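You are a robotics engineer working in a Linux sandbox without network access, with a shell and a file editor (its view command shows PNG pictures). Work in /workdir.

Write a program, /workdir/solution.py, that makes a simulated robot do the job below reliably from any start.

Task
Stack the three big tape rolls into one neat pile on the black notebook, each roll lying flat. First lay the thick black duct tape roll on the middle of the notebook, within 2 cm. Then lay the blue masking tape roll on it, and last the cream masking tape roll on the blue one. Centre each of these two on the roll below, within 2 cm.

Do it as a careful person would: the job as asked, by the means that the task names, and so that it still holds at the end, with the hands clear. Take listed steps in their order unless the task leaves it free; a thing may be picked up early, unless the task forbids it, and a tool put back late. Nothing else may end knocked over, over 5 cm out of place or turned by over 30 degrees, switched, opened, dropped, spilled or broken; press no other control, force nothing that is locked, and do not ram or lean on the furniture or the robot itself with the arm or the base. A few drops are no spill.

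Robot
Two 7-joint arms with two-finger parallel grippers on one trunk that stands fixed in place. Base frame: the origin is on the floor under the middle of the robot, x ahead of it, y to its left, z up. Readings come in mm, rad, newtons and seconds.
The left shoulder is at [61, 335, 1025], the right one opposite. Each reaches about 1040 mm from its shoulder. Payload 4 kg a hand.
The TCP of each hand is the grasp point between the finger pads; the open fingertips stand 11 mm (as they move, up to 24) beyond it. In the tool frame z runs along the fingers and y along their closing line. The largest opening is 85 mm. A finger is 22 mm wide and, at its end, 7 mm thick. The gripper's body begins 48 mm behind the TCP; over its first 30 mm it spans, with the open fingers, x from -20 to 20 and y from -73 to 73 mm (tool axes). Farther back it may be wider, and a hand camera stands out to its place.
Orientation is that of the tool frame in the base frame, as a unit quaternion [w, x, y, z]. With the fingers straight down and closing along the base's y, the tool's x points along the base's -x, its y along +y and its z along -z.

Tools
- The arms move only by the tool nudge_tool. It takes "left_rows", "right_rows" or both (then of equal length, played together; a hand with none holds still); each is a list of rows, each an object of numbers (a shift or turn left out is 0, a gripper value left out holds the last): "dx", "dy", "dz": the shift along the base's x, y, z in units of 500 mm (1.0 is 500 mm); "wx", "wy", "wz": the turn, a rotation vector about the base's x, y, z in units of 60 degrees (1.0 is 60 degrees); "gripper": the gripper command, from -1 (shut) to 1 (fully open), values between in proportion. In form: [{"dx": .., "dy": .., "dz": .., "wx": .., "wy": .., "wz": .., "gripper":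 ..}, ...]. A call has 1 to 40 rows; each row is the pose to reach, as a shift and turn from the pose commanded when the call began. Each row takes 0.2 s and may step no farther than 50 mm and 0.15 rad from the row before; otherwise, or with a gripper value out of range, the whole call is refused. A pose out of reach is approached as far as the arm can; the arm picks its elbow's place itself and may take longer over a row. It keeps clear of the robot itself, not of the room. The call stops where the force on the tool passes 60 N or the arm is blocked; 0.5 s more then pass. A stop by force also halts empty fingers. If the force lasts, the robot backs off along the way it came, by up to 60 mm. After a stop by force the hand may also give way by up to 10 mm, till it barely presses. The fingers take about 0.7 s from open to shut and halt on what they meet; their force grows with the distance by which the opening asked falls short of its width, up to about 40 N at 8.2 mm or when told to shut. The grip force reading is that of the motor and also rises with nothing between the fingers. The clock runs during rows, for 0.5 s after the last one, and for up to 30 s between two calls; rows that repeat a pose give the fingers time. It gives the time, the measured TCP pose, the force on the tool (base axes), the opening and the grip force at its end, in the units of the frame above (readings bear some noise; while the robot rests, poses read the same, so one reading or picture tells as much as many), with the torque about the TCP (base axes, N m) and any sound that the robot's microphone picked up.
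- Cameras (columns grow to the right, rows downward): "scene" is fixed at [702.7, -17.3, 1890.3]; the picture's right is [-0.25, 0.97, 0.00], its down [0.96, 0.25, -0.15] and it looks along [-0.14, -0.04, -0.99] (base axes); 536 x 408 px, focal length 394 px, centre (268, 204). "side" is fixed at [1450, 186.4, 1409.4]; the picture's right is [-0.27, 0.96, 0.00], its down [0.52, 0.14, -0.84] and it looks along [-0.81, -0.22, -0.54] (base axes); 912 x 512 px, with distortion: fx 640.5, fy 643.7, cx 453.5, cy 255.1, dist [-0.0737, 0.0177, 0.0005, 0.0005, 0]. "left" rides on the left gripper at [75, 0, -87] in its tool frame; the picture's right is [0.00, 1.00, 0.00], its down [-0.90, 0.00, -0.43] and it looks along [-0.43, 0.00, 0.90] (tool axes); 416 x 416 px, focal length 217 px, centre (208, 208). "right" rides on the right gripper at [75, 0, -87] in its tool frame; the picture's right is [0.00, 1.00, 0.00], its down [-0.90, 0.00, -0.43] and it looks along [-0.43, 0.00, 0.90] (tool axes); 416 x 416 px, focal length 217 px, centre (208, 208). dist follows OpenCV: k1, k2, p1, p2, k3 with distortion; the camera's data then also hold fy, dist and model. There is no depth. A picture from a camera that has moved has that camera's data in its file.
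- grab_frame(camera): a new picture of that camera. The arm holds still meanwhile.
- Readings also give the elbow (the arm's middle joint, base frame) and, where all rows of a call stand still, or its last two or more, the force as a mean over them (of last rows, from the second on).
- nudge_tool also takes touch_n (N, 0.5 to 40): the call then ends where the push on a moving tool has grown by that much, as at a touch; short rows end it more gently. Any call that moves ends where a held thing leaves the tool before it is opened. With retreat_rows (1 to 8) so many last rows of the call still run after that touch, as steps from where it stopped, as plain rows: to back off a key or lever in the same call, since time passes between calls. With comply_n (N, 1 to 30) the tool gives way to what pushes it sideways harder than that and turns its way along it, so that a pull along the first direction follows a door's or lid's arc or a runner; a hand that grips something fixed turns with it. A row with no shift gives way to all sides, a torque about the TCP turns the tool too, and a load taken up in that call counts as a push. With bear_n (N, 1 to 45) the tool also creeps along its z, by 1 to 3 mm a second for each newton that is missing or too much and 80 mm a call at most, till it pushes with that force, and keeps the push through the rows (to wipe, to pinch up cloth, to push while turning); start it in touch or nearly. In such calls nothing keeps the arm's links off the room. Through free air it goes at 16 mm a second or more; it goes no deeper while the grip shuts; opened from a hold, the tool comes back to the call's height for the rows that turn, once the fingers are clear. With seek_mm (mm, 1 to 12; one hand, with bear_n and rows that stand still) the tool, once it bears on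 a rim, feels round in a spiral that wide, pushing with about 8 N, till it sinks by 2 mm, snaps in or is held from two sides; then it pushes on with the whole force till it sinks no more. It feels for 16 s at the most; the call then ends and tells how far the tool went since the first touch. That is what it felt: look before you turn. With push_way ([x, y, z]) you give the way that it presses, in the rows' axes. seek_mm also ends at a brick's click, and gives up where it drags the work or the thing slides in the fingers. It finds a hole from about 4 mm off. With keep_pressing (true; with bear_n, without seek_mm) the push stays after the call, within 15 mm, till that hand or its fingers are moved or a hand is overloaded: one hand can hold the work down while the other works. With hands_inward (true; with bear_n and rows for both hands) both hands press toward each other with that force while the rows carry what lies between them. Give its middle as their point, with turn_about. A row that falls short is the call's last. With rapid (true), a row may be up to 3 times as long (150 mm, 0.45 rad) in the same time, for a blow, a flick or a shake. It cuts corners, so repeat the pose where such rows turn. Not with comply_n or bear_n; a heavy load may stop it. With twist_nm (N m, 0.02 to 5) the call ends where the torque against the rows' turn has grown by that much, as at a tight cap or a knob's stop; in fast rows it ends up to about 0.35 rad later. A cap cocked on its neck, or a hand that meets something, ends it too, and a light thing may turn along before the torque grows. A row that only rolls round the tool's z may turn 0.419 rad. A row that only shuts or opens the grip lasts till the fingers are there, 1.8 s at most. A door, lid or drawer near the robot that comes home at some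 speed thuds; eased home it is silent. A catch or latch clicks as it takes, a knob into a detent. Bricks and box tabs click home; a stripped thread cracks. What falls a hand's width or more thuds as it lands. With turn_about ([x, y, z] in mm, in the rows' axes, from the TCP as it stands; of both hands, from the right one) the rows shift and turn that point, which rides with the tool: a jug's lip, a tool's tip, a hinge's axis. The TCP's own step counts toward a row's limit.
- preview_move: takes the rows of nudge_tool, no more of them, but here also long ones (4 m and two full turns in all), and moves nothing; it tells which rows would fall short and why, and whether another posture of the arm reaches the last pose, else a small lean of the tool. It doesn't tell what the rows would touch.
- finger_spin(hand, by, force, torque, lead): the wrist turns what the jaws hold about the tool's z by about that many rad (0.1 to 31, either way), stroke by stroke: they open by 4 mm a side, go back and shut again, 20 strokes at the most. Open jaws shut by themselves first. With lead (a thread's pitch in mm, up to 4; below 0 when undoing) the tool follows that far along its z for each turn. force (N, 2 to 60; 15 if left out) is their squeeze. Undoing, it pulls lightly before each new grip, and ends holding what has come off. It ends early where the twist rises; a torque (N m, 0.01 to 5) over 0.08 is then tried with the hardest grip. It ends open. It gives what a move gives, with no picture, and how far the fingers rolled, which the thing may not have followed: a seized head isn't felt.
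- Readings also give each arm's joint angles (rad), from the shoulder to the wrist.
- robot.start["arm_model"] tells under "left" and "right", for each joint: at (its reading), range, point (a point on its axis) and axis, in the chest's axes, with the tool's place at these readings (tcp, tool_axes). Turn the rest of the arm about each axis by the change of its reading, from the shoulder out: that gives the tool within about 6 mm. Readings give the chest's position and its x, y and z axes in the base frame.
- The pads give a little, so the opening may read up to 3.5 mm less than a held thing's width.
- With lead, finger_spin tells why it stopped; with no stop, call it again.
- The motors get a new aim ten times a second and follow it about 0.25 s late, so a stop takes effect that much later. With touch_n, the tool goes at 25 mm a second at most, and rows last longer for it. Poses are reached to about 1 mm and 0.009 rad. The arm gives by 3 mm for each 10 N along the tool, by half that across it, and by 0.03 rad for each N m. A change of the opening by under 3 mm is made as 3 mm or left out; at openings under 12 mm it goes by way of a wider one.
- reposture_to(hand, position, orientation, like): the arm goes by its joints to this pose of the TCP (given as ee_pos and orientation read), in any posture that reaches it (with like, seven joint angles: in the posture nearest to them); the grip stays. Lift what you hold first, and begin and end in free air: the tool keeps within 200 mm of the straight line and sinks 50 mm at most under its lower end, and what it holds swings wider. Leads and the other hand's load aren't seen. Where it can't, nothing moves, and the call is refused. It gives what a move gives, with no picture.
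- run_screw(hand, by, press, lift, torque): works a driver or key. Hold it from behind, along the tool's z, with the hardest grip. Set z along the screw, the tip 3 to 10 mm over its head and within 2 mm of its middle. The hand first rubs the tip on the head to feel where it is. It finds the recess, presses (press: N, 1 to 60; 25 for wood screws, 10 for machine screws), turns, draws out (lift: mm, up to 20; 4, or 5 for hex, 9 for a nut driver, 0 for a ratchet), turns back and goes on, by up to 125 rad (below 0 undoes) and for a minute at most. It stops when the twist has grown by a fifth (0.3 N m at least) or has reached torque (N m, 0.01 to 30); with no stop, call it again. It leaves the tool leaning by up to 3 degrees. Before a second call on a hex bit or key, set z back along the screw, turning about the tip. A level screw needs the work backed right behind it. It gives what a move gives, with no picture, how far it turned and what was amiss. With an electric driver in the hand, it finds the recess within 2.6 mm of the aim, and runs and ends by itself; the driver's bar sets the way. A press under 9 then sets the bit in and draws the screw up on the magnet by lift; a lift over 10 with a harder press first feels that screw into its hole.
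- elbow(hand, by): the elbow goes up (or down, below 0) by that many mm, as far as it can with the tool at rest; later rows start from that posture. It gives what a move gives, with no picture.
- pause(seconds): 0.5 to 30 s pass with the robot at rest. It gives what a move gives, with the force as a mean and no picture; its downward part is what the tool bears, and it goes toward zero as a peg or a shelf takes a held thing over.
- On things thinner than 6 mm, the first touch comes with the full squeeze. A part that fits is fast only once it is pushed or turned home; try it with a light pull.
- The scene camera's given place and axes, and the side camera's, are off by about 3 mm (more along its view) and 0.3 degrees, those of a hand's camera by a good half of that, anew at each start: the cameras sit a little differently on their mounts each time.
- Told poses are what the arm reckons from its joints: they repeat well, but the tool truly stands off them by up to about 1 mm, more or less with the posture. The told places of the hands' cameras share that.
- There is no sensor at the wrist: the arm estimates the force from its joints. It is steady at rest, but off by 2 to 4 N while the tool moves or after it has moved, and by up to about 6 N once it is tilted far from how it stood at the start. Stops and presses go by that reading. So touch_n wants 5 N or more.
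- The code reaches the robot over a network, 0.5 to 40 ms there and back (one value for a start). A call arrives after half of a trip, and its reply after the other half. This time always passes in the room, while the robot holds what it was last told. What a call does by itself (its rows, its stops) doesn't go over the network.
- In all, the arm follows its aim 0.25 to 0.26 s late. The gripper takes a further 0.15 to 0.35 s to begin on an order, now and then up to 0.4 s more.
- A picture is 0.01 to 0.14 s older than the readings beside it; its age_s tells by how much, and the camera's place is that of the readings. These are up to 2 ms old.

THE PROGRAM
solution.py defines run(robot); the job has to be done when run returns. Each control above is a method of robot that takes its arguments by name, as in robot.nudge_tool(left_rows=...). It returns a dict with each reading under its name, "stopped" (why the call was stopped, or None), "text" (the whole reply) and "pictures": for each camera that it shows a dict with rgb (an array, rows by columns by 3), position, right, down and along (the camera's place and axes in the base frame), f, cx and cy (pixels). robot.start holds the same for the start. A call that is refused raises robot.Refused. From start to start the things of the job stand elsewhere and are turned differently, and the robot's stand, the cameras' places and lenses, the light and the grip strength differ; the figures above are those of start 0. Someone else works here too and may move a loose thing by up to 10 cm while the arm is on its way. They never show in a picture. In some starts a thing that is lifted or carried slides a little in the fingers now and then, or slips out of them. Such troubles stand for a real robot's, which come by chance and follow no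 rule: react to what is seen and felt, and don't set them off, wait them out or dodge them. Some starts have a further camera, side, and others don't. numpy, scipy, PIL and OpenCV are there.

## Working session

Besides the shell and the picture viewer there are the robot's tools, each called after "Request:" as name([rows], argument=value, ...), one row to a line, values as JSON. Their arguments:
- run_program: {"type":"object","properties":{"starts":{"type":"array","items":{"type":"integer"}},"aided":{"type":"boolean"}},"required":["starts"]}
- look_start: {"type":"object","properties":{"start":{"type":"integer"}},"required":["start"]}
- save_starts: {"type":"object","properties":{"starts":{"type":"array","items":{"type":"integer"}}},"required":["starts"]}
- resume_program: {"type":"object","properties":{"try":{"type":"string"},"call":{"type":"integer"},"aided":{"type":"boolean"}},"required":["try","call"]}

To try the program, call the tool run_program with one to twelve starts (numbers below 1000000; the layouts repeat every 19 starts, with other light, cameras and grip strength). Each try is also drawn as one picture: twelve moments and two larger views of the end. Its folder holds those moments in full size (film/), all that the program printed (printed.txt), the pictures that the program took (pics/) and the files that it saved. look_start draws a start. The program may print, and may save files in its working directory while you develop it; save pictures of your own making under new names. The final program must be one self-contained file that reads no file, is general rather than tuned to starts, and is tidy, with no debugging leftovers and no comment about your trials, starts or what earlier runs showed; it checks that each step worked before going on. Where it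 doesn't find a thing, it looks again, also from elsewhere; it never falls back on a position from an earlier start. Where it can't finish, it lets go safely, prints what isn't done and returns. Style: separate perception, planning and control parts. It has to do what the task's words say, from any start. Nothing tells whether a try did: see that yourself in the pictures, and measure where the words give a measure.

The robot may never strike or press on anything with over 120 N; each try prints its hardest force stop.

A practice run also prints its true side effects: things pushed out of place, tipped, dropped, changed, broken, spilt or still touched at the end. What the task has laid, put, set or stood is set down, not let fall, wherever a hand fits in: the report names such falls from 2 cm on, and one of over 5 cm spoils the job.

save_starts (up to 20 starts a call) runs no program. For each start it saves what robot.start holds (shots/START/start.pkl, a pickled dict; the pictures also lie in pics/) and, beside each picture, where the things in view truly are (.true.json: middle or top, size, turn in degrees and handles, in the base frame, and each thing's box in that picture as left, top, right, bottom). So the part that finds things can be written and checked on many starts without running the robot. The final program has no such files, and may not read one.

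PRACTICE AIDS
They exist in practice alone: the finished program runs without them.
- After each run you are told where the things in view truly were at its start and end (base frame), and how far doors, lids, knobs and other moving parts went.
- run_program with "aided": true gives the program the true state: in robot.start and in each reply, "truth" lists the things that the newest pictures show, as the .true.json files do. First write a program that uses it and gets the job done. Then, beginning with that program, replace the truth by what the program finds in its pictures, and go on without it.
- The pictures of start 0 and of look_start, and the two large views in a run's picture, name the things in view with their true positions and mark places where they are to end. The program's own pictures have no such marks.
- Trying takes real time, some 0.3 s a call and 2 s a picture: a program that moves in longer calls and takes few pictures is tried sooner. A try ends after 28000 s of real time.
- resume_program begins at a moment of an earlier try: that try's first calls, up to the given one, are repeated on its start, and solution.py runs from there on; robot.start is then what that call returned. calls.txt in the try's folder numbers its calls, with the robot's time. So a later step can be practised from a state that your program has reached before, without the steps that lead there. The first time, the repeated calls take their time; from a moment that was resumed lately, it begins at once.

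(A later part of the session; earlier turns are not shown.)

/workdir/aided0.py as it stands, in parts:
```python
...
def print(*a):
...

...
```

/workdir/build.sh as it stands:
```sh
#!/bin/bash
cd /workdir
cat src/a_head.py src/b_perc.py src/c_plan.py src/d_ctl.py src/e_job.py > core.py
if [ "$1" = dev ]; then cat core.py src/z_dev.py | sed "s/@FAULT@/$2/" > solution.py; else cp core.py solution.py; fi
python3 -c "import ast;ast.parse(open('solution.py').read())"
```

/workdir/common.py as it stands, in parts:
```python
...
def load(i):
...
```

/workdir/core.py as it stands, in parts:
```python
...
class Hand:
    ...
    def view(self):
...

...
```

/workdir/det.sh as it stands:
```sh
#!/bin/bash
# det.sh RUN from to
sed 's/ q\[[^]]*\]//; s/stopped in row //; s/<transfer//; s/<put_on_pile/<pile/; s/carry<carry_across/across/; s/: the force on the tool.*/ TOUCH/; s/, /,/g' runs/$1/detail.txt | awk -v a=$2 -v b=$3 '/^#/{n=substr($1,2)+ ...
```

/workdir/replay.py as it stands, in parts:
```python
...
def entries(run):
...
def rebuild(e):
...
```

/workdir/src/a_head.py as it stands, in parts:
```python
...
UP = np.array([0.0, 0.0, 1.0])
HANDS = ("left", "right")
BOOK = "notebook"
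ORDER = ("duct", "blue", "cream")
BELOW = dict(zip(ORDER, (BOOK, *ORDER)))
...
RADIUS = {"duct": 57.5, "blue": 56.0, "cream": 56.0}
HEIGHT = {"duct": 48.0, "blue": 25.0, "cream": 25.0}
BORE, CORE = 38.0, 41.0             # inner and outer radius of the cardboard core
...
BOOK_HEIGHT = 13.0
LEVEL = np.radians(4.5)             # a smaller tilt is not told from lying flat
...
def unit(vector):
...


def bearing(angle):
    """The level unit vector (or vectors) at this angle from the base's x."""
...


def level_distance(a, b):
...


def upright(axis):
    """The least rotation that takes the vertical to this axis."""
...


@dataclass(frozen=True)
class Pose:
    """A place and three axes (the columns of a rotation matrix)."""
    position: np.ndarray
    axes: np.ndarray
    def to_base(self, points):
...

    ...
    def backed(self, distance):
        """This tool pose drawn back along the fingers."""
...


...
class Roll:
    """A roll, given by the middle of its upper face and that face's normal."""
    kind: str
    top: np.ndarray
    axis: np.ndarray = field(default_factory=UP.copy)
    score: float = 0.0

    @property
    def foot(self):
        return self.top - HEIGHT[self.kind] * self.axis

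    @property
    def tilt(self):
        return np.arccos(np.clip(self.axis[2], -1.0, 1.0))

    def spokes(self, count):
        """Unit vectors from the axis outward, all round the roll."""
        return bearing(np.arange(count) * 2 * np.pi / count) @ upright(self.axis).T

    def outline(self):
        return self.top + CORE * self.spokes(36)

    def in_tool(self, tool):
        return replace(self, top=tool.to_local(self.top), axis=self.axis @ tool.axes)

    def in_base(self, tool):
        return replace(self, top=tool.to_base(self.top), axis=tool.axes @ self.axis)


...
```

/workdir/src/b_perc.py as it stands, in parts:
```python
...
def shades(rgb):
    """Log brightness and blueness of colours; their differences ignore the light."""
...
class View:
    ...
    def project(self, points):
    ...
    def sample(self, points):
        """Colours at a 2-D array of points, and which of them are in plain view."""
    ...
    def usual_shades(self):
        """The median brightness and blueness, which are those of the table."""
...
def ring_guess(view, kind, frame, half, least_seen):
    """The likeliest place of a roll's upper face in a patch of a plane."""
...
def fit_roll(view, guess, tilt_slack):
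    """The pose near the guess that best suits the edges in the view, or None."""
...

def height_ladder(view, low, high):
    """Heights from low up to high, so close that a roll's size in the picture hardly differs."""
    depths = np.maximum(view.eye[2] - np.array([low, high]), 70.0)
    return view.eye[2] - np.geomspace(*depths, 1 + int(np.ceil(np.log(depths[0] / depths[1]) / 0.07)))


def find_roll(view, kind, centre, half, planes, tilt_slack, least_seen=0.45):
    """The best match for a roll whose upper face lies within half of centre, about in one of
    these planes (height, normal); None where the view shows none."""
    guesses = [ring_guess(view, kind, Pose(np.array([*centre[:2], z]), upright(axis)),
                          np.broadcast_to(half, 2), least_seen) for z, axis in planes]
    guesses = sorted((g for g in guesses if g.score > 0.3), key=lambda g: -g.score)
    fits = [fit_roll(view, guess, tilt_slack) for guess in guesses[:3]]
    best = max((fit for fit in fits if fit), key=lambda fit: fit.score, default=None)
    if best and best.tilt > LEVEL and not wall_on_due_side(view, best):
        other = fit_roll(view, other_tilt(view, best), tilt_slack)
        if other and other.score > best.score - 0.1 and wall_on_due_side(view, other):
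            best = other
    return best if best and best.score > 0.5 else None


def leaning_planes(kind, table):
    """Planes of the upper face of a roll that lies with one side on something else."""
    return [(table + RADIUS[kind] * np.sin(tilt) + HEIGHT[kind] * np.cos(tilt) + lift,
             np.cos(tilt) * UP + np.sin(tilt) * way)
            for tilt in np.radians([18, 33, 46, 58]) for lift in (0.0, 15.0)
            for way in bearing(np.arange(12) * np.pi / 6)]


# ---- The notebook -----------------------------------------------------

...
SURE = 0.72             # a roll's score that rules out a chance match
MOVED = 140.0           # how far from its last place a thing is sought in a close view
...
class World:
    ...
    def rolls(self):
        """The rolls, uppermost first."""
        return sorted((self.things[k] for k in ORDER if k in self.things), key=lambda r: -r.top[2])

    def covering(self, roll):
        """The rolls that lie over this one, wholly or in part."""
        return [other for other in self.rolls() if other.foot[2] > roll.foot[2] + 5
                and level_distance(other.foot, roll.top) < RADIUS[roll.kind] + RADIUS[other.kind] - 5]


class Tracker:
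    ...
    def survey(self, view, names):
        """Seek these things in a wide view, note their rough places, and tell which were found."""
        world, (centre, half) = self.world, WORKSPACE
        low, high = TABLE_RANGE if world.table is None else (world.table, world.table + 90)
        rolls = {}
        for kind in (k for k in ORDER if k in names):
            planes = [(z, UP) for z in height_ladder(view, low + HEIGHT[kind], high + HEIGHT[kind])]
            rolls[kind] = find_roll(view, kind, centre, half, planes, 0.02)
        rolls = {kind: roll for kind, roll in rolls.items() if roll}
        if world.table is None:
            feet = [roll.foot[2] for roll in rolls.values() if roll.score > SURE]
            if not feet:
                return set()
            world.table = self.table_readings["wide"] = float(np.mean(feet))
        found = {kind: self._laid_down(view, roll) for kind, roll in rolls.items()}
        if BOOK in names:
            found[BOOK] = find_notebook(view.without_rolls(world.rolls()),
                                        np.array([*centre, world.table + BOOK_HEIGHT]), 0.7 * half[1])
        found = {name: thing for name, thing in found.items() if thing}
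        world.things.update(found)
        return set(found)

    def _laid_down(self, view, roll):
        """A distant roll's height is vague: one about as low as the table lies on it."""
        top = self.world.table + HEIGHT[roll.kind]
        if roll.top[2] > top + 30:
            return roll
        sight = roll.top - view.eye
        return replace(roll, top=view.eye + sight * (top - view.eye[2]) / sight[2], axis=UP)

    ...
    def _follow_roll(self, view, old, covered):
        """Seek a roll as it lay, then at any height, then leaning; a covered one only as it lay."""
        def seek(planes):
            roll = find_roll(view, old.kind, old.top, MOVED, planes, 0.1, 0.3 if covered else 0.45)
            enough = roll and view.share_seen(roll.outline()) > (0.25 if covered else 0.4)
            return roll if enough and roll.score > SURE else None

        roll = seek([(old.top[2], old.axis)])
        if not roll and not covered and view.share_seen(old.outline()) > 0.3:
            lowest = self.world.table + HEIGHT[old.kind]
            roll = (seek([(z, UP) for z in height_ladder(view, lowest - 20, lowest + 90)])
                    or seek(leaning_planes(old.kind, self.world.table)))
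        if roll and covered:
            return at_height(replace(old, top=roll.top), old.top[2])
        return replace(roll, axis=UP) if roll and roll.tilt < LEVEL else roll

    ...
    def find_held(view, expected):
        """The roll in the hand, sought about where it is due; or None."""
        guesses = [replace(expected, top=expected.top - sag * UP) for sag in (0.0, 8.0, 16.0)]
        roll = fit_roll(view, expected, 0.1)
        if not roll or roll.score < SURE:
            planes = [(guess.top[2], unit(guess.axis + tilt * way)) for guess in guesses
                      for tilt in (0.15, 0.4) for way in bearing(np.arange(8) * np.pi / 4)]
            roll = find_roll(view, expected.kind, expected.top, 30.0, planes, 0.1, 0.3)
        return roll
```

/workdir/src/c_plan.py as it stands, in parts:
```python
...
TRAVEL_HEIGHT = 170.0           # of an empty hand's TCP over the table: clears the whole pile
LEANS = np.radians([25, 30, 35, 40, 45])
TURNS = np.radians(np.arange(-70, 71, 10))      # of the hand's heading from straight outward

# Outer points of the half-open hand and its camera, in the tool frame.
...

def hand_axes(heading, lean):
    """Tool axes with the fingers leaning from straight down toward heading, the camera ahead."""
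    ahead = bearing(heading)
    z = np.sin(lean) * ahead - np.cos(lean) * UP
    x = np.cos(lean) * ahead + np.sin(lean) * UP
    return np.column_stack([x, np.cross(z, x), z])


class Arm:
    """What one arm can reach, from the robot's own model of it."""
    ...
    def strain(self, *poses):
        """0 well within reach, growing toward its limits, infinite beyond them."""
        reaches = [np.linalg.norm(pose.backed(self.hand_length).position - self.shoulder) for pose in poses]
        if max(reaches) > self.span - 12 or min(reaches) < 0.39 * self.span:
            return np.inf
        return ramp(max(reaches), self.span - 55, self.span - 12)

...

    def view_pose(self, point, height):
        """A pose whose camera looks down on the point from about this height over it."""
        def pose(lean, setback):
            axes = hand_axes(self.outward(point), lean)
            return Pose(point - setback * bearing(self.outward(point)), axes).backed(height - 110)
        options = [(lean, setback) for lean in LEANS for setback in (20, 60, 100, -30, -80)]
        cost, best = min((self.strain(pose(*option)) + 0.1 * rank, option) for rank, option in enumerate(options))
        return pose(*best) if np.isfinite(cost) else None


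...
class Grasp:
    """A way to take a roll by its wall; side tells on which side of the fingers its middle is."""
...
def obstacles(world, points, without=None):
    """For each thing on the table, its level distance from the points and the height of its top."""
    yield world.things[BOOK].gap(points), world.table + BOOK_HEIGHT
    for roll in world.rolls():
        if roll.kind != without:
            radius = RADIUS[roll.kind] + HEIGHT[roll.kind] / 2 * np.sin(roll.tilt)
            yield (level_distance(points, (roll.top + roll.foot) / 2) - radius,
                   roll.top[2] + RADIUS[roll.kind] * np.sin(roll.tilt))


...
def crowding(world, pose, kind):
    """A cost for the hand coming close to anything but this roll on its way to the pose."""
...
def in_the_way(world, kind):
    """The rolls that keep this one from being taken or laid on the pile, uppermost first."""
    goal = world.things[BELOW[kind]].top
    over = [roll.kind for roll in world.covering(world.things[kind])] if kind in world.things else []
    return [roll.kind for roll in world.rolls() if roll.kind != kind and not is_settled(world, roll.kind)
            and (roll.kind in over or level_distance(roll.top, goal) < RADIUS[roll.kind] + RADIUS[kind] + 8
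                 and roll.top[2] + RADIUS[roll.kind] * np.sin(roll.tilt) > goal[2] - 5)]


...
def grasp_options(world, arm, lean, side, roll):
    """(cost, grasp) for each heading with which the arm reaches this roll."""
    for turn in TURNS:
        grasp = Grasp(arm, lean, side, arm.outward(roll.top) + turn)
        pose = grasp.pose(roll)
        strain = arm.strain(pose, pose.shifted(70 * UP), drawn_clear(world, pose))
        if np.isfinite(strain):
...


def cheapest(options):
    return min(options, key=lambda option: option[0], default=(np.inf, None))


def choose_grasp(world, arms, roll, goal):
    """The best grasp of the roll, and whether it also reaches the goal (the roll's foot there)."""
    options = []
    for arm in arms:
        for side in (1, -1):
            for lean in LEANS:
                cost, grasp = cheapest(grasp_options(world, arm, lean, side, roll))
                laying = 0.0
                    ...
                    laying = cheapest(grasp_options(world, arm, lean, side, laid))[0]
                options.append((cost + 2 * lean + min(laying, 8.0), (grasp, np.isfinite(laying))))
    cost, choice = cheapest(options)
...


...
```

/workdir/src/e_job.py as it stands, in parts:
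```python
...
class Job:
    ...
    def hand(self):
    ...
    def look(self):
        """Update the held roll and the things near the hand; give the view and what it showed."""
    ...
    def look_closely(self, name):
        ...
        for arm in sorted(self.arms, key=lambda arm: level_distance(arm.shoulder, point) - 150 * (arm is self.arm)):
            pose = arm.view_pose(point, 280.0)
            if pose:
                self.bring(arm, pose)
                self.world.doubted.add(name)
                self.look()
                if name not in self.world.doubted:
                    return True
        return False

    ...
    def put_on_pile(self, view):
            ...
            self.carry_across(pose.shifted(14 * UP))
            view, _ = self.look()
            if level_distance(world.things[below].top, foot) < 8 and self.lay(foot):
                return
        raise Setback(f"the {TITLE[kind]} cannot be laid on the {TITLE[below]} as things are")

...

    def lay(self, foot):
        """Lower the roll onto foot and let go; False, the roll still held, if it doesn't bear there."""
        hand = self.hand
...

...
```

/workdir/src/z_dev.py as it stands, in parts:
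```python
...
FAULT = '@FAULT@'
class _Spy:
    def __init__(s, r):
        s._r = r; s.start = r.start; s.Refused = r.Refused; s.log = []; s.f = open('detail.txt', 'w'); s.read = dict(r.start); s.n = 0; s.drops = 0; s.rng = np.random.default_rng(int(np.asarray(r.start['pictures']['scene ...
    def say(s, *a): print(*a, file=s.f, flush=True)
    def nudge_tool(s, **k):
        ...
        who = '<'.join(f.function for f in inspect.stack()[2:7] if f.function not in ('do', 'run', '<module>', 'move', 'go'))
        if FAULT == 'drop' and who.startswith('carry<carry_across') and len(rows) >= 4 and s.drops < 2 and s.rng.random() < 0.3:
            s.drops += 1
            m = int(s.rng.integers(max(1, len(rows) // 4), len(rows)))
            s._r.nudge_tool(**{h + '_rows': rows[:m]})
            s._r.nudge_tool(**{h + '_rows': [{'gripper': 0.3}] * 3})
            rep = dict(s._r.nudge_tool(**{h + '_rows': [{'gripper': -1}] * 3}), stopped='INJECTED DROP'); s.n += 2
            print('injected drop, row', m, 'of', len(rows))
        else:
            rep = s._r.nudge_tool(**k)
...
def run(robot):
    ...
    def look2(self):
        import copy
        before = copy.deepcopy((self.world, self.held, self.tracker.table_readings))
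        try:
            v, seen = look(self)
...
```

```bash
cd /workdir && python3 - <<'E'
def edit(p,pairs):
    s=open(p).read()
    for a,b in pairs:
        if isinstance(a,tuple):
            i=s.index(a[0]); j=s.index(a[1],i); s=s[:i]+b+s[j:]
        else:
            assert s.count(a)==1,(a,s.count(a)); s=s.replace(a,b)
    open(p,'w').write(s)
edit('src/a_head.py',[('''    def spokes(self, count):''','''    @property
    def summit(self):
        """The height of the roll's highest point."""
        return self.top[2] + RADIUS[self.kind] * np.sin(self.tilt)

    def spokes(self, count):''')])
edit('src/b_perc.py',[
(('def height_ladder(','    guesses = sorted((g for g'),'''def level_planes(view, centre, low, high):
    """Planes over centre from low up to high, so close that a roll's size in the picture hardly differs."""
    depths = np.maximum(view.eye[2] - np.array([low, high]), 70.0)
    heights = view.eye[2] - np.geomspace(*depths, 1 + int(np.ceil(np.log(depths[0] / depths[1]) / 0.07)))
    return [Pose(np.array([*centre[:2], height]), np.eye(3)) for height in heights]


def leaning_planes(view, kind, centre, table):
    """Planes around centre, facing the camera, of a roll that leans on something; x runs downhill."""
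    for tilt in np.radians(np.arange(15, 90, 13)):
        height = table + BOOK_HEIGHT / 2 + RADIUS[kind] * np.sin(tilt) + HEIGHT[kind] * np.cos(tilt)
        for way in np.linspace(0, 2 * np.pi, 8 + round(10 * np.sin(tilt)), endpoint=False):
            axes = Rotation.from_euler("yz", [tilt, way]).as_matrix()
            for offset in np.arange(-120, 121, 24):
                plane = Pose(np.array([*centre[:2], height]) + offset * bearing(way), axes)
                if unit(view.eye - plane.position) @ axes[:, 2] > 0.4:
                    yield plane


def find_roll(view, kind, planes, half, tilt_slack, least_seen=0.45):
    """The best match for a roll whose upper face lies about in one of these planes, within
    half of its origin; None where the view shows none."""
    guesses = [ring_guess(view, kind, plane, np.broadcast_to(half, 2), least_seen) for plane in planes]
'''),
(('def leaning_planes(kind, table):','# ---- The notebook'),'''def shows_core(view, roll):
    """Whether the brown inner wall of a roll lying flat shows where it is due, as far as that is in sight."""
    wall = roll.top + BORE * roll.spokes(48) - np.linspace(3, HEIGHT[roll.kind] - 3, 8)[:, None, None] * UP
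    sight = wall - view.eye
    entry = view.eye + sight * (roll.top[2] - view.eye[2]) / sight[..., 2:]
    rgb, seen = view.sample(wall)
    blue = shades(rgb[seen & (level_distance(entry, roll.top) < BORE - 1)])[1]
    return len(blue) < 20 or np.median(blue) < view.usual_shades()[1] - 0.13


'''),
("key=lambda r: -r.top[2])","key=lambda roll: -roll.summit)"),
("if other.foot[2] > roll.foot[2] + 5\n","if other.summit > roll.summit + 3\n"),
('''            planes = [(z, UP) for z in height_ladder(view, low + HEIGHT[kind], high + HEIGHT[kind])]
            rolls[kind] = find_roll(view, kind, centre, half, planes, 0.02)
''','''            planes = level_planes(view, centre, low + HEIGHT[kind], high + HEIGHT[kind])
            rolls[kind] = find_roll(view, kind, planes, half, 0.02)
'''),
('''        def seek(planes):
            roll = find_roll(view, old.kind, old.top, MOVED, planes, 0.1, 0.3 if covered else 0.45)''','''        def seek(planes, half=MOVED):
            roll = find_roll(view, old.kind, planes, half, 0.1, 0.3 if covered else 0.45)'''),
("roll = seek([(old.top[2], old.axis)])","roll = seek([Pose(old.top, upright(old.axis))])"),
('''            roll = (seek([(z, UP) for z in height_ladder(view, lowest - 20, lowest + 90)])
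                    or seek(leaning_planes(old.kind, self.world.table)))''','''            roll = (seek(level_planes(view, old.top, lowest - 20, lowest + 90))
                    or seek(leaning_planes(view, old.kind, old.top, self.world.table), (16.0, MOVED)))'''),
(('        guesses = [replace(expected, top=','        return roll\n'),'''        roll = fit_roll(view, expected, 0.1)
        if not roll or roll.score < SURE:
            planes = [Pose(expected.top - sag * UP, upright(unit(expected.axis + tilt * way)))
                      for sag in (0.0, 8.0, 16.0) for tilt in (0.15, 0.4) for way in expected.spokes(8)]
            roll = find_roll(view, expected.kind, planes, 30.0, 0.1, 0.3)
'''),
])
edit('src/c_plan.py',[
('''LEANS = np.radians([25, 30, 35, 40, 45])
TURNS = np.radians(np.arange(-70, 71, 10))      # of the hand's heading from straight outward
''','''LEANS = np.radians([25, 30, 35, 40, 45])        # of the fingers from the roll's axis
TURNS = np.radians(np.arange(-70, 71, 10))      # of the hand's heading from straight outward
WIDE_LEANS = np.radians([0, 12, 25, 35, 45, 53, 60])    # the same for a roll that doesn't lie flat
WIDE_TURNS = np.radians(np.arange(-120, 121, 15))
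'''),
('''        if max(reaches) > self.span - 12 or min(reaches) < 0.39 * self.span:
''','''        too_flat = any(pose.axes[2, 2] > -0.35 for pose in poses)
        if too_flat or max(reaches) > self.span - 12 or min(reaches) < 0.39 * self.span:
'''),
(('    def view_pose(self, point, height):','\n\n@dataclass(frozen=True)\nclass Grasp'),'''    def view_poses(self, point):
        """Poses in reach whose camera sees the point: from above, then slantwise from three sides."""
        outward = self.outward(point)
        above = [Pose(point - setback * bearing(outward), hand_axes(outward, lean)).backed(170.0)
                 for lean in LEANS for setback in (20, 60, 100, -30, -80)]
        slantwise = [[Pose(point, hand_axes(outward + turn, lean)).backed(130.0 / np.cos(lean))
                      for lean in np.radians([55, 48, 40])] for turn in (0.0, -0.9, 0.9)]
        for poses in (above, *slantwise):
            cost, pose = cheapest((self.strain(pose) + 0.1 * rank, pose) for rank, pose in enumerate(poses))
            if np.isfinite(cost):
                yield pose
'''),
('''            yield (level_distance(points, (roll.top + roll.foot) / 2) - radius,
                   roll.top[2] + RADIUS[roll.kind] * np.sin(roll.tilt))''','''            yield level_distance(points, (roll.top + roll.foot) / 2) - radius, roll.summit'''),
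("and roll.top[2] + RADIUS[roll.kind] * np.sin(roll.tilt) > goal[2] - 5)]","and roll.summit > goal[2] - 5)]"),
('''    for turn in TURNS:
        grasp = Grasp(''','''    for turn in TURNS if roll.tilt < LEVEL else WIDE_TURNS:
        grasp = Grasp('''),
('''            for lean in LEANS:
                cost, grasp''','''            for lean in LEANS if roll.tilt < LEVEL else WIDE_LEANS:
                cost, grasp'''),
("options.append((cost + 2 * lean + min(laying, 8.0),","options.append((cost + 2 * abs(lean - LEANS[0]) + min(laying, 8.0),"),
('''def cheapest(options):
    return min(options, key=lambda option: option[0], default=(np.inf, None))


''',''),
('''def hand_axes(heading, lean):''','''def cheapest(options):
    """The (cost, choice) with the least cost."""
    return min(options, key=lambda option: option[0], default=(np.inf, None))


def hand_axes(heading, lean):'''),
])
edit('src/e_job.py',[
('''            pose = arm.view_pose(point, 280.0)
            if pose:
''','''            for pose in arm.view_poses(point):
'''),
("< 8 and self.lay(foot):","< 8 and self.lay(foot, below):"),
('''    def lay(self, foot):
        """Lower the roll onto foot and let go; False, the roll still held, if it doesn't bear there."""''','''    def lay(self, foot, below=None):
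        """Lower the roll onto foot and let go; False, the roll still held, if it isn't borne as it should."""'''),
('''            self.look()
            if not touched or hand.pose.to_base(self.held.foot)[2] > foot[2] + 7:
''','''            view, _ = self.look()
            astray = below in ORDER and not shows_core(view, Roll(below, foot))
            if astray or not touched or hand.pose.to_base(self.held.foot)[2] > foot[2] + 7:
'''),
])
E
cat > ed.py <<'E'
def edit(p,pairs):
    s=open(p).read()
    for a,b in pairs:
        if isinstance(a,tuple):
            i=s.index(a[0]); j=s.index(a[1],i); s=s[:i]+b+s[j:]
        else:
            assert s.count(a)==1,(a,s.count(a)); s=s.replace(a,b)
    open(p,'w').write(s)
E
./build.sh dev shift; python3 - <<'E'
from replay import *
import time
start=pickle.load(open('shots/13/start.pkl','rb'))
arms=[Arm(n,start) for n in HANDS]
for run,n in (('009_start32',62),('009_start33',82),('009_start33',84),('009_start33',87),('008_start28',87)):
    e=[e for e in entries(run) if e['n']==n][0]
    t=time.time(); T,seen,view=look(e)
    print(run,n,'%.1fs'%(time.time()-t),[(k,np.round(v.top),round(np.degrees(v.tilt)),round(v.score,2)) for k,v in T.world.things.items() if k in seen and k!=BOOK],T.world.doubted)
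    for k,v in T.world.things.items():
        if k!=BOOK and v.tilt>LEVEL:
            t=time.time()
            try:
                g,d=choose_grasp(T.world,arms,v,T.world.things[BELOW[k]].top); print('   ',g.arm.name,np.degrees([g.lean,g.heading]).round(),g.side,d,crowding(T.world,g.pose(v),k),g.pose(v).axes[:,2].round(2),'%.1fs'%(time.time()-t))
            except Trouble as x: print('   ',x)
E
```

```text
009_start32 62 4.5s [('duct', array([676., -64., 770.]), 0, 0.97), ('blue', array([775., -48., 766.]), 41, 0.92)] set()
    left [ 60. -28.] 1 True 0.0 [ 0.27 -0.48 -0.83] 0.1s
009_start33 82 10.5s [] {'duct', 'cream', 'blue', 'notebook'}
009_start33 84 10.8s [] {'duct', 'cream', 'blue', 'notebook'}
009_start33 87 10.8s [] {'duct', 'cream', 'blue', 'notebook'}
008_start28 87 1.0s [('blue', array([639., -97., 795.]), 0, 0.92), ('cream', array([641.,  43., 742.]), 9, 0.98)] set()
    left [ 25. -26.] 1 True 0.0 [ 0.37 -0.32 -0.87] 0.3s
```

```bash
cd /workdir && python3 - <<'E'
from ed import edit
edit('src/z_dev.py',[
('''        if FAULT == 'drop' and''','''        m = 0
        if FAULT == 'edge' and who.startswith('carry<carry_across<put_on_pile') and s.job.held.kind not in s.done:
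            j = s.job; foot = j.hand.pose.to_base(j.held.foot)
            off = [level_distance(foot + 500 * np.array([r['dx'], r['dy'], 0]), j.world.things[BELOW[j.held.kind]].top) for r in rows]
            if off[-1] < 40:
                m = 1 + int(np.argmin(np.abs(np.array(off) - s.rng.uniform(55, 100)))); s.done.add(j.held.kind); print('offset', j.held.kind, round(off[m - 1]))
        if m or FAULT == 'drop' and'''),
("            m = int(s.rng.integers(","            m = m or int(s.rng.integers("),
("s.drops = 0;","s.drops = 0; s.done = {'duct'};"),
("        import copy\n","        import copy\n        spy.job = self\n"),
("            print('injected drop, row', m, 'of', len(rows))\n","            if FAULT == 'drop': print('injected drop, row', m, 'of', len(rows))\n"),
("{'gripper': 0.3}] * 3})\n","{'gripper': 0.6}] * 3})\n            s._r.nudge_tool(**{h + '_rows': [{'dz': 0.0}] * 3}); s.n += 1\n"),
])
E
./build.sh dev edge
```

```text
(no output)
```

Request:
run_program(starts=[35,36,37,38,39,40], aided=true)

```text
start 35: the program ran to its end; ended at 207 s after 114 calls; force stops 0; side effects: none; picture: runs/010_start35/film.png
truly, at the start (base frame, mm): duct tape middle [817.0, -505.0, 734.0], turned -23.0 degrees; notebook middle [777.0, -119.0, 716.0], turned -162.0 degrees; masking tape middle [791.0, 103.0, 722.0], turned -167.0 degrees; masking tape middle [874.0, 366.0, 722.0], turned 8.0 degrees
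truly, at the end (base frame, mm): duct tape middle [775.0, -120.0, 747.0], turned 18.0 degrees; notebook middle [777.0, -119.0, 716.0], turned -162.0 degrees; masking tape middle [775.0, -121.0, 783.0], turned 156.0 degrees; masking tape middle [776.0, -123.0, 808.0], turned -49.0 degrees; duster middle [422.0, 568.0, 621.0], its own corners [[291.0, 685.0, 621.0], [303.0, 446.0, 622.0], [545.0, 456.0, 621.0], [533.0, 695.0, 623.0]], 100% lying open
truly, parts that move: test button slides from 0 (shut) to 2 (open) mm: -0 at the start, -0 to -0 on the way, -0 at the end; low c piano key turns from 0 (shut) to 4 (open) degrees: -0 at the start, -0 to -0 on the way, -0 at the end; low d piano key turns from 0 (shut) to 4 (open) degrees: -0 at the start, -0 to -0 on the way, -0 at the end; low c sharp piano key turns from 0 (shut) to 4 (open) degrees: -0 at the start, -0 to -0 on the way, -0 at the end; low e piano key turns from 0 (shut) to 4 (open) degrees: -0 at the start, -0 to -0 on the way, -0 at the end; low d sharp piano key turns from 0 (shut) to 4 (open) degrees: -0 at the start, -0 to -0 on the way, -0 at the end; ctrl key slides from 0 (shut) to 2 (open) mm: -0 at the start, -0 to -0 on the way, -0 at the end; low f piano key turns from 0 (shut) to 4 (open) degrees: -0 at the start, -0 to -0 on the way, -0 at the end
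offset blue 91
Trying again: the blue masking tape slipped out.
offset cream 100
Trying again: the cream masking tape slipped out.
The three rolls are piled on the notebook.

start 36: the program ran to its end; ended at 361 s after 185 calls; force stops 0; side effects: none; picture: runs/010_start36/film.png
truly, at the start (base frame, mm): duct tape middle [709.0, -435.0, 734.0], turned 125.0 degrees; notebook middle [699.0, -112.0, 716.0], turned 7.0 degrees; masking tape middle [749.0, 141.0, 722.0], turned 26.0 degrees; masking tape middle [791.0, 363.0, 722.0], turned -73.0 degrees; felt cleaning block middle [860.0, -307.0, 726.0], turned -78.0 degrees; plain spare plug middle [862.0, 151.0, 714.0], turned -87.0 degrees; plain spare plug middle [857.0, 273.0, 714.0], turned -96.0 degrees; test button middle [882.0, -172.0, 746.0], slid to -0.0 (shut 0.0, open 2.0); low c piano key middle [876.0, -572.0, 734.0], turned to -0.0 degrees (shut 0.0, open 4.0)
truly, at the end (base frame, mm): duct tape middle [702.0, -112.0, 747.0], turned 163.0 degrees; notebook middle [699.0, -112.0, 716.0], turned 7.0 degrees; masking tape middle [701.0, -114.0, 783.0], turned -51.0 degrees; masking tape middle [701.0, -115.0, 808.0], turned -105.0 degrees; duster middle [322.0, 568.0, 621.0], its own corners [[191.0, 685.0, 621.0], [203.0, 446.0, 622.0], [445.0, 456.0, 621.0], [433.0, 695.0, 623.0]], 100% lying open
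truly, parts that move: test button slides from 0 (shut) to 2 (open) mm: -0 at the start, -0 to -0 on the way, -0 at the end; low c piano key turns from 0 (shut) to 4 (open) degrees: -0 at the start, -0 to -0 on the way, -0 at the end; low d piano key turns from 0 (shut) to 4 (open) degrees: -0 at the start, -0 to -0 on the way, -0 at the end; ctrl key slides from 0 (shut) to 2 (open) mm: -0 at the start, -0 to -0 on the way, -0 at the end; low c sharp piano key turns from 0 (shut) to 4 (open) degrees: -0 at the start, -0 to -0 on the way, -0 at the end; fn key slides from 0 (shut) to 2 (open) mm: -0 at the start, -0 to -0 on the way, -0 at the end; low e piano key turns from 0 (shut) to 4 (open) degrees: -0 at the start, -0 to -0 on the way, -0 at the end; low d sharp piano key turns from 0 (shut) to 4 (open) degrees: -0 at the start, -0 to -0 on the way, -0 at the end
offset blue 81
Trying again: the blue masking tape slipped out.
offset cream 61
Trying again: the cream masking tape slipped out.
Trying again: the cream masking tape is not where it was.
Trying again: the things on the table have changed.
The three rolls are piled on the notebook.

start 37: the program ran to its end; ended at 199 s after 116 calls; force stops 0; side effects: none; picture: runs/010_start37/film.png
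truly, at the start (base frame, mm): duct tape middle [730.0, -377.0, 734.0], turned -70.0 degrees; notebook middle [663.0, -30.0, 716.0], turned 136.0 degrees; masking tape middle [616.0, 170.0, 722.0], turned -90.0 degrees; masking tape middle [763.0, 527.0, 722.0], turned -95.0 degrees; felt cleaning block middle [836.0, -250.0, 726.0], turned -78.0 degrees; test button middle [858.0, -115.0, 746.0], slid to -0.0 (shut 0.0, open 2.0); cord tester middle [876.0, -115.0, 726.0], turned -90.0 degrees
truly, at the end (base frame, mm): duct tape middle [662.0, -29.0, 747.0], turned -27.0 degrees; notebook middle [663.0, -30.0, 716.0], turned 136.0 degrees; masking tape middle [663.0, -29.0, 783.0], turned -144.0 degrees; masking tape middle [664.0, -29.0, 808.0], turned -175.0 degrees; duster middle [372.0, 568.0, 621.0], its own corners [[241.0, 685.0, 621.0], [253.0, 446.0, 622.0], [495.0, 456.0, 621.0], [483.0, 695.0, 623.0]], 100% lying open
truly, parts that move: test button slides from 0 (shut) to 2 (open) mm: -0 at the start, -0 to -0 on the way, -0 at the end; low c piano key turns from 0 (shut) to 4 (open) degrees: -0 at the start, -0 to -0 on the way, -0 at the end; low d piano key turns from 0 (shut) to 4 (open) degrees: -0 at the start, -0 to -0 on the way, -0 at the end; low e piano key turns from 0 (shut) to 4 (open) degrees: -0 at the start, -0 to -0 on the way, -0 at the end; low f piano key turns from 0 (shut) to 4 (open) degrees: -0 at the start, -0 to -0 on the way, -0 at the end
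Trying again: the blue masking tape lies otherwise than planned.
offset blue 89
Trying again: the blue masking tape slipped out.
offset cream 88
Trying again: the cream masking tape slipped out.
The three rolls are piled on the notebook.

start 38: the program ran to its end; ended at 252 s after 150 calls; force stops 0; side effects: none; picture: runs/010_start38/film.png
truly, at the start (base frame, mm): duct tape middle [684.0, -498.0, 734.0], turned -47.0 degrees; notebook middle [759.0, -156.0, 716.0], turned -158.0 degrees; masking tape middle [623.0, 146.0, 722.0], turned -105.0 degrees; masking tape middle [670.0, 395.0, 722.0], turned -61.0 degrees
truly, at the end (base frame, mm): duct tape middle [756.0, -156.0, 747.0], turned -15.0 degrees; notebook middle [759.0, -156.0, 716.0], turned -158.0 degrees; masking tape middle [758.0, -164.0, 783.0], turned -158.0 degrees; masking tape middle [757.0, -166.0, 808.0], turned -112.0 degrees; duster middle [372.0, 518.0, 621.0], its own corners [[241.0, 635.0, 621.0], [253.0, 396.0, 622.0], [495.0, 406.0, 621.0], [483.0, 645.0, 623.0]], 100% lying open
truly, parts that move: test button slides from 0 (shut) to 2 (open) mm: -0 at the start, -0 to -0 on the way, -0 at the end; low c piano key turns from 0 (shut) to 4 (open) degrees: -0 at the start, -0 to -0 on the way, -0 at the end; low d piano key turns from 0 (shut) to 4 (open) degrees: -0 at the start, -0 to -0 on the way, -0 at the end; low c sharp piano key turns from 0 (shut) to 4 (open) degrees: -0 at the start, -0 to -0 on the way, -0 at the end; ctrl key slides from 0 (shut) to 2 (open) mm: -0 at the start, -0 to -0 on the way, -0 at the end; low e piano key turns from 0 (shut) to 4 (open) degrees: -0 at the start, -0 to -0 on the way, -0 at the end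; low d sharp piano key turns from 0 (shut) to 4 (open) degrees: -0 at the start, -0 to -0 on the way, -0 at the end; fn key slides from 0 (shut) to 2 (open) mm: -0 at the start, -0 to -0 on the way, -0 at the end
offset blue 87
Trying again: the blue masking tape slipped out.
offset cream 58
Trying again: the cream masking tape slipped out.
The three rolls are piled on the notebook.

start 39: the program ran to its end; ended at 258 s after 139 calls; force stops 0; side effects: none; picture: runs/010_start39/film.png
truly, at the start (base frame, mm): duct tape middle [590.0, -304.0, 734.0], turned 103.0 degrees; notebook middle [702.0, -48.0, 716.0], turned -116.0 degrees; masking tape middle [577.0, 169.0, 722.0], turned 28.0 degrees; masking tape middle [697.0, 328.0, 722.0], turned -84.0 degrees; felt cleaning block middle [860.0, -255.0, 726.0], turned -78.0 degrees; test button middle [882.0, -120.0, 746.0], slid to -0.0 (shut 0.0, open 2.0); plain spare plug middle [862.0, 201.0, 714.0], turned -87.0 degrees
truly, at the end (base frame, mm): duct tape middle [702.0, -51.0, 747.0], turned 124.0 degrees; notebook middle [702.0, -48.0, 716.0], turned -116.0 degrees; masking tape middle [707.0, -59.0, 783.0], turned -32.0 degrees; masking tape middle [706.0, -60.0, 808.0], turned 160.0 degrees; duster middle [322.0, 618.0, 621.0], its own corners [[191.0, 735.0, 621.0], [203.0, 496.0, 622.0], [445.0, 506.0, 621.0], [433.0, 745.0, 623.0]], 100% lying open
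truly, parts that move: test button slides from 0 (shut) to 2 (open) mm: -0 at the start, -0 to -0 on the way, -0 at the end; low c piano key turns from 0 (shut) to 4 (open) degrees: -0 at the start, -0 to -0 on the way, -0 at the end; ctrl key slides from 0 (shut) to 2 (open) mm: -0 at the start, -0 to -0 on the way, -0 at the end; low d piano key turns from 0 (shut) to 4 (open) degrees: -0 at the start, -0 to -0 on the way, -0 at the end; low c sharp piano key turns from 0 (shut) to 4 (open) degrees: -0 at the start, -0 to -0 on the way, -0 at the end; fn key slides from 0 (shut) to 2 (open) mm: -0 at the start, -0 to -0 on the way, -0 at the end; shift key slides from 0 (shut) to 2 (open) mm: -0 at the start, -0 to -0 on the way, -0 at the end; low e piano key turns from 0 (shut) to 4 (open) degrees: -0 at the start, -0 to -0 on the way, -0 at the end
Trying again: the blue masking tape lies otherwise than planned.
Trying again: the blue masking tape lies otherwise than planned.
offset blue 80
Trying again: the blue masking tape slipped out.
offset cream 81
Trying again: the cream masking tape slipped out.
Trying again: the cream masking tape is not in the hand as it should be.
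The three rolls are piled on the notebook.

start 40: the program ran to its end; ended at 270 s after 127 calls; force stops 0; side effects: none; picture: runs/010_start40/film.png
truly, at the start (base frame, mm): duct tape middle [741.0, -444.0, 734.0], turned 14.0 degrees; notebook middle [599.0, -175.0, 716.0], turned 93.0 degrees; masking tape middle [622.0, 134.0, 722.0], turned -23.0 degrees; masking tape middle [747.0, 280.0, 722.0], turned 0.0 degrees; felt cleaning block middle [796.0, -250.0, 726.0], turned -78.0 degrees; test button middle [818.0, -115.0, 746.0], slid to -0.0 (shut 0.0, open 2.0); plain spare plug middle [862.0, 151.0, 714.0], turned -87.0 degrees; cord tester middle [836.0, -115.0, 726.0], turned -90.0 degrees; plain spare plug middle [857.0, 273.0, 714.0], turned -96.0 degrees; plain spare plug middle [879.0, 8.0, 714.0], turned -82.0 degrees
truly, at the end (base frame, mm): duct tape middle [597.0, -173.0, 747.0], turned 62.0 degrees; notebook middle [599.0, -175.0, 716.0], turned 93.0 degrees; masking tape middle [597.0, -172.0, 783.0], turned -63.0 degrees; masking tape middle [747.0, 280.0, 722.0], turned 0.0 degrees; duster middle [322.0, 568.0, 621.0], its own corners [[191.0, 685.0, 621.0], [203.0, 446.0, 622.0], [445.0, 456.0, 621.0], [433.0, 695.0, 623.0]], 100% lying open
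truly, parts that move: test button slides from 0 (shut) to 2 (open) mm: -0 at the start, -0 to -0 on the way, -0 at the end; low c piano key turns from 0 (shut) to 4 (open) degrees: -0 at the start, -0 to -0 on the way, -0 at the end; ctrl key slides from 0 (shut) to 2 (open) mm: -0 at the start, -0 to -0 on the way, -0 at the end; low d piano key turns from 0 (shut) to 4 (open) degrees: -0 at the start, -0 to -0 on the way, -0 at the end; low c sharp piano key turns from 0 (shut) to 4 (open) degrees: -0 at the start, -0 to -0 on the way, -0 at the end; fn key slides from 0 (shut) to 2 (open) mm: -0 at the start, -0 to -0 on the way, -0 at the end; shift key slides from 0 (shut) to 2 (open) mm: -0 at the start, -0 to -0 on the way, -0 at the end; low d sharp piano key turns from 0 (shut) to 4 (open) degrees: -0 at the start, -0 to -0 on the way, -0 at the end
offset blue 82
Trying again: the blue masking tape slipped out.
Trying again: the things on the table have changed.
Trying again: the things on the table have changed.
Trying again: the cream masking tape is not where it was.
Trying again: the cream masking tape is not where it was.
Trying again: the cream masking tape is not where it was.
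Trying again: the cream masking tape is not where it was.
Trying again: the cream masking tape is not where it was.
Trying again: the cream masking tape is not where it was.
Trying again: the cream masking tape is not where it was.
Trying again: the cream masking tape is not where it was.
Trying again: the cream masking tape is not where it was.
Trying again: the cream masking tape is not where it was.
Trying again: the cream masking tape is not where it was.
Trying again: the cream masking tape is not where it was.
Not done: the cream masking tape is not known to lie centred on the blue masking tape.
Stopped because too many tries have failed.
```

```bash
cd /workdir && ./det.sh 010_start40 60 100 | sed 's/T:duct[^ ]* T:note[^ ]* //' | cut -c1-170 | grep -v "let_go" | head -62
```

```text
#60 133.1 r n17 travel<bring<approach p[560,7,880] F[0.3,-0.6,1.8] w47.6 
#61 pic right T:mask[624,-94,758]t45 T:mask[747,280,722]t0
      notebook[599,-174,724]s0.78 blue[628,-86,769]t45s0.96   table 710.7
#62 137.8 r n4 approach p[593,-37,785] F[-0.5,-0.9,2.7] w47.6 
#63 pic right T:mask[624,-94,758]t45 T:mask[747,280,722]t0
      blue[629,-86,768]t46s0.96   table 710.7
#64 141.4 r n10 pick p[604,-54,752] F[-0.2,0.4,3.1] w47.6 
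#65 143.1 r n3 set_opening<pick p[603,-53,752] F[-0.3,0.8,3.3] w20.4 
#66 144.5 r n4 carry<pick p[603,-53,825] F[-1.1,0.6,0.8] w20.4 
#67 pic right T:mask[626,-96,831]t46 T:mask[747,280,722]t0
      duct[598,-165,777]t0s0.94 HELD[631,-89,842]t46s0.94 tool[3.4,47.8,8.2]  table 710.7
#68 148.5 r n13 across<pile p[631,-262,822] F[0.6,0.1,-0.7] w20.4 
#69 pic right T:mask[669,-290,804]t1 T:mask[747,280,722]t0
      duct[598,-174,772]t0s0.97 HELD[670,-291,818]t1s0.96 tool[3.9,47.5,7.8]  table 710.7
#70 151.5 r n7 across<pile p[570,-136,816] F[1.5,-1.5,0.1] w20.4 
#71 pic right T:mask[597,-173,797]t1 T:mask[747,280,722]t0
      HELD[597,-175,811]t1s0.96 tool[3.2,47.2,7.8]  table 710.7
#72 154.9 r n14 lay<pile p[570,-135,803] F[-0.3,-0.5,2.8] w20.4 10 (right hand) TOUCH
#73 pic right T:mask[597,-172,784]t1 T:mask[747,280,722]t0
      HELD[598,-174,798]t1s0.96 tool[3.8,47.5,8.1]  table 710.7
#77 pic right T:mask[597,-172,783]t0 T:mask[747,280,722]t0
      notebook[599,-174,724]s0.78 blue[598,-174,798]t0s0.98   table 710.7
#78 165.6 r n12 travel<rest<bring p[400,-540,999] F[-0.7,0.7,1.9] w47.3 
#79 168.4 l n11 travel<bring<approach p[678,328,880] F[0.0,1.1,1.7] w47.6 
#80 pic left T:mask[597,-172,783]t0 T:mask[747,280,722]t0
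       doubt{'cream'} table 710.7
#81 172.9 l n2 travel<bring<look_closely p[654,286,905] F[1.7,0.3,0.7] w47.6 
#82 pic left T:mask[597,-172,783]t0 T:mask[747,280,722]t0
      cream[745,277,735]t0s0.74   table 710.7
#83 175.9 l n2 travel<bring<approach p[677,328,880] F[0.8,1.4,0.0] w47.6 
#84 pic left T:mask[597,-172,783]t0 T:mask[747,280,722]t0
       doubt{'cream'} table 710.7
#85 180.7 l n2 travel<bring<look_closely p[653,285,905] F[1.3,1.2,2.6] w47.6 
#86 pic left T:mask[597,-172,783]t0 T:mask[747,280,722]t0
      cream[742,278,735]t19s0.73   table 710.7
#87 185.0 l n4 travel<bring<approach p[608,337,881] F[3.1,-0.4,1.5] w47.6 
#88 pic left T:mask[597,-172,783]t0 T:mask[747,280,722]t0
       doubt{'cream'} table 710.7
#89 189.7 l n4 travel<bring<look_closely p[650,286,906] F[1.4,1.7,1.6] w47.6 
#90 pic left T:mask[597,-172,783]t0 T:mask[747,280,722]t0
      cream[745,278,735]t5s0.72   table 710.7
#91 193.3 l n2 travel<bring<approach p[663,329,880] F[2.0,-1.0,1.2] w47.6 
#92 pic left T:mask[597,-172,783]t0 T:mask[747,280,722]t0
       doubt{'cream'} table 710.7
#93 197.8 l n2 travel<bring<look_closely p[653,285,905] F[1.9,2.1,1.7] w47.6 
#94 pic left T:mask[597,-172,783]t0 T:mask[747,280,722]t0
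      cream[742,278,735]t19s0.75   table 710.7
#95 202.1 l n4 travel<bring<approach p[609,336,882] F[2.2,0.3,2.8] w47.6 
#96 pic left T:mask[597,-172,783]t0 T:mask[747,280,722]t0
       doubt{'cream'} table 710.7
#97 207.0 l n4 travel<bring<look_closely p[651,286,905] F[0.9,1.2,1.5] w47.6 
#98 pic left T:mask[597,-172,783]t0 T:mask[747,280,722]t0
      cream[743,278,735]t18s0.74   table 710.7
#99 210.7 l n3 travel<bring<approach p[613,338,882] F[2.3,0.0,2.1] w47.6 
#100 pic left T:mask[597,-172,783]t0 T:mask[747,280,722]t0
       doubt{'cream'} table 710.7
```

```bash
cd /workdir && python3 - <<'E'
from replay import *
E=entries('010_start40')
ims=[]
for n in (80,86):
    e=[e for e in E if e['n']==n][0]
    T,h,held,view=rebuild(e)
    r=Roll('cream',np.array([745,278,735.]))
    c=view.project(r.top).astype(int); im=np.array(e['pic']['rgb'])
    ims.append(cv2.resize(im[c[1]-65:c[1]+65,c[0]-65:c[0]+65],None,fx=4,fy=4,interpolation=cv2.INTER_NEAREST))
    for sp in (0,6,12,18):
        pts=r.top+np.arange(30,64,3.)[:,None]*r.spokes(24)[sp]
        print(n,sp,view.sample(pts[None])[0][0].astype(int).tolist()[:6])
    print(view.usual_shades(), fit_roll(view,r,0.1))
cv2.imwrite('pics/z.png',np.hstack(ims)[...,::-1])
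E
```

```text
80 0 [[63, 47, 37], [119, 93, 67], [131, 100, 71], [195, 162, 122], [238, 217, 181], [245, 236, 205]]
80 6 [[57, 45, 39], [57, 42, 35], [102, 81, 59], [213, 183, 142], [240, 225, 190], [244, 228, 194]]
80 12 [[35, 25, 21], [37, 26, 17], [133, 107, 79], [220, 191, 150], [242, 222, 184], [243, 224, 187]]
80 18 [[49, 36, 25], [60, 43, 27], [82, 60, 38], [201, 168, 131], [243, 223, 184], [245, 229, 194]]
(np.float32(4.2673635), np.float32(-0.34830666)) Roll(kind='cream', top=array([746.00169712, 278.29267785, 735.87748555]), axis=array([5.31456215e-04, 1.63542762e-02, 9.99866119e-01]), score=0.6896551724137931)
86 0 [[83, 64, 47], [118, 93, 68], [128, 99, 69], [193, 161, 124], [236, 218, 185], [244, 236, 206]]
86 6 [[53, 41, 32], [76, 57, 41], [152, 124, 92], [222, 199, 162], [247, 236, 206], [241, 233, 202]]
86 12 [[35, 26, 21], [37, 25, 16], [125, 100, 73], [216, 186, 148], [239, 222, 184], [237, 222, 186]]
86 18 [[45, 34, 28], [49, 35, 25], [89, 66, 45], [193, 166, 127], [240, 225, 189], [245, 239, 208]]
(np.float32(4.272026), np.float32(-0.34830666)) Roll(kind='cream', top=array([744.96055723, 277.47887513, 734.95043169]), axis=array([-0.06979048,  0.00519462,  0.99754815]), score=0.7310344827586207)
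```

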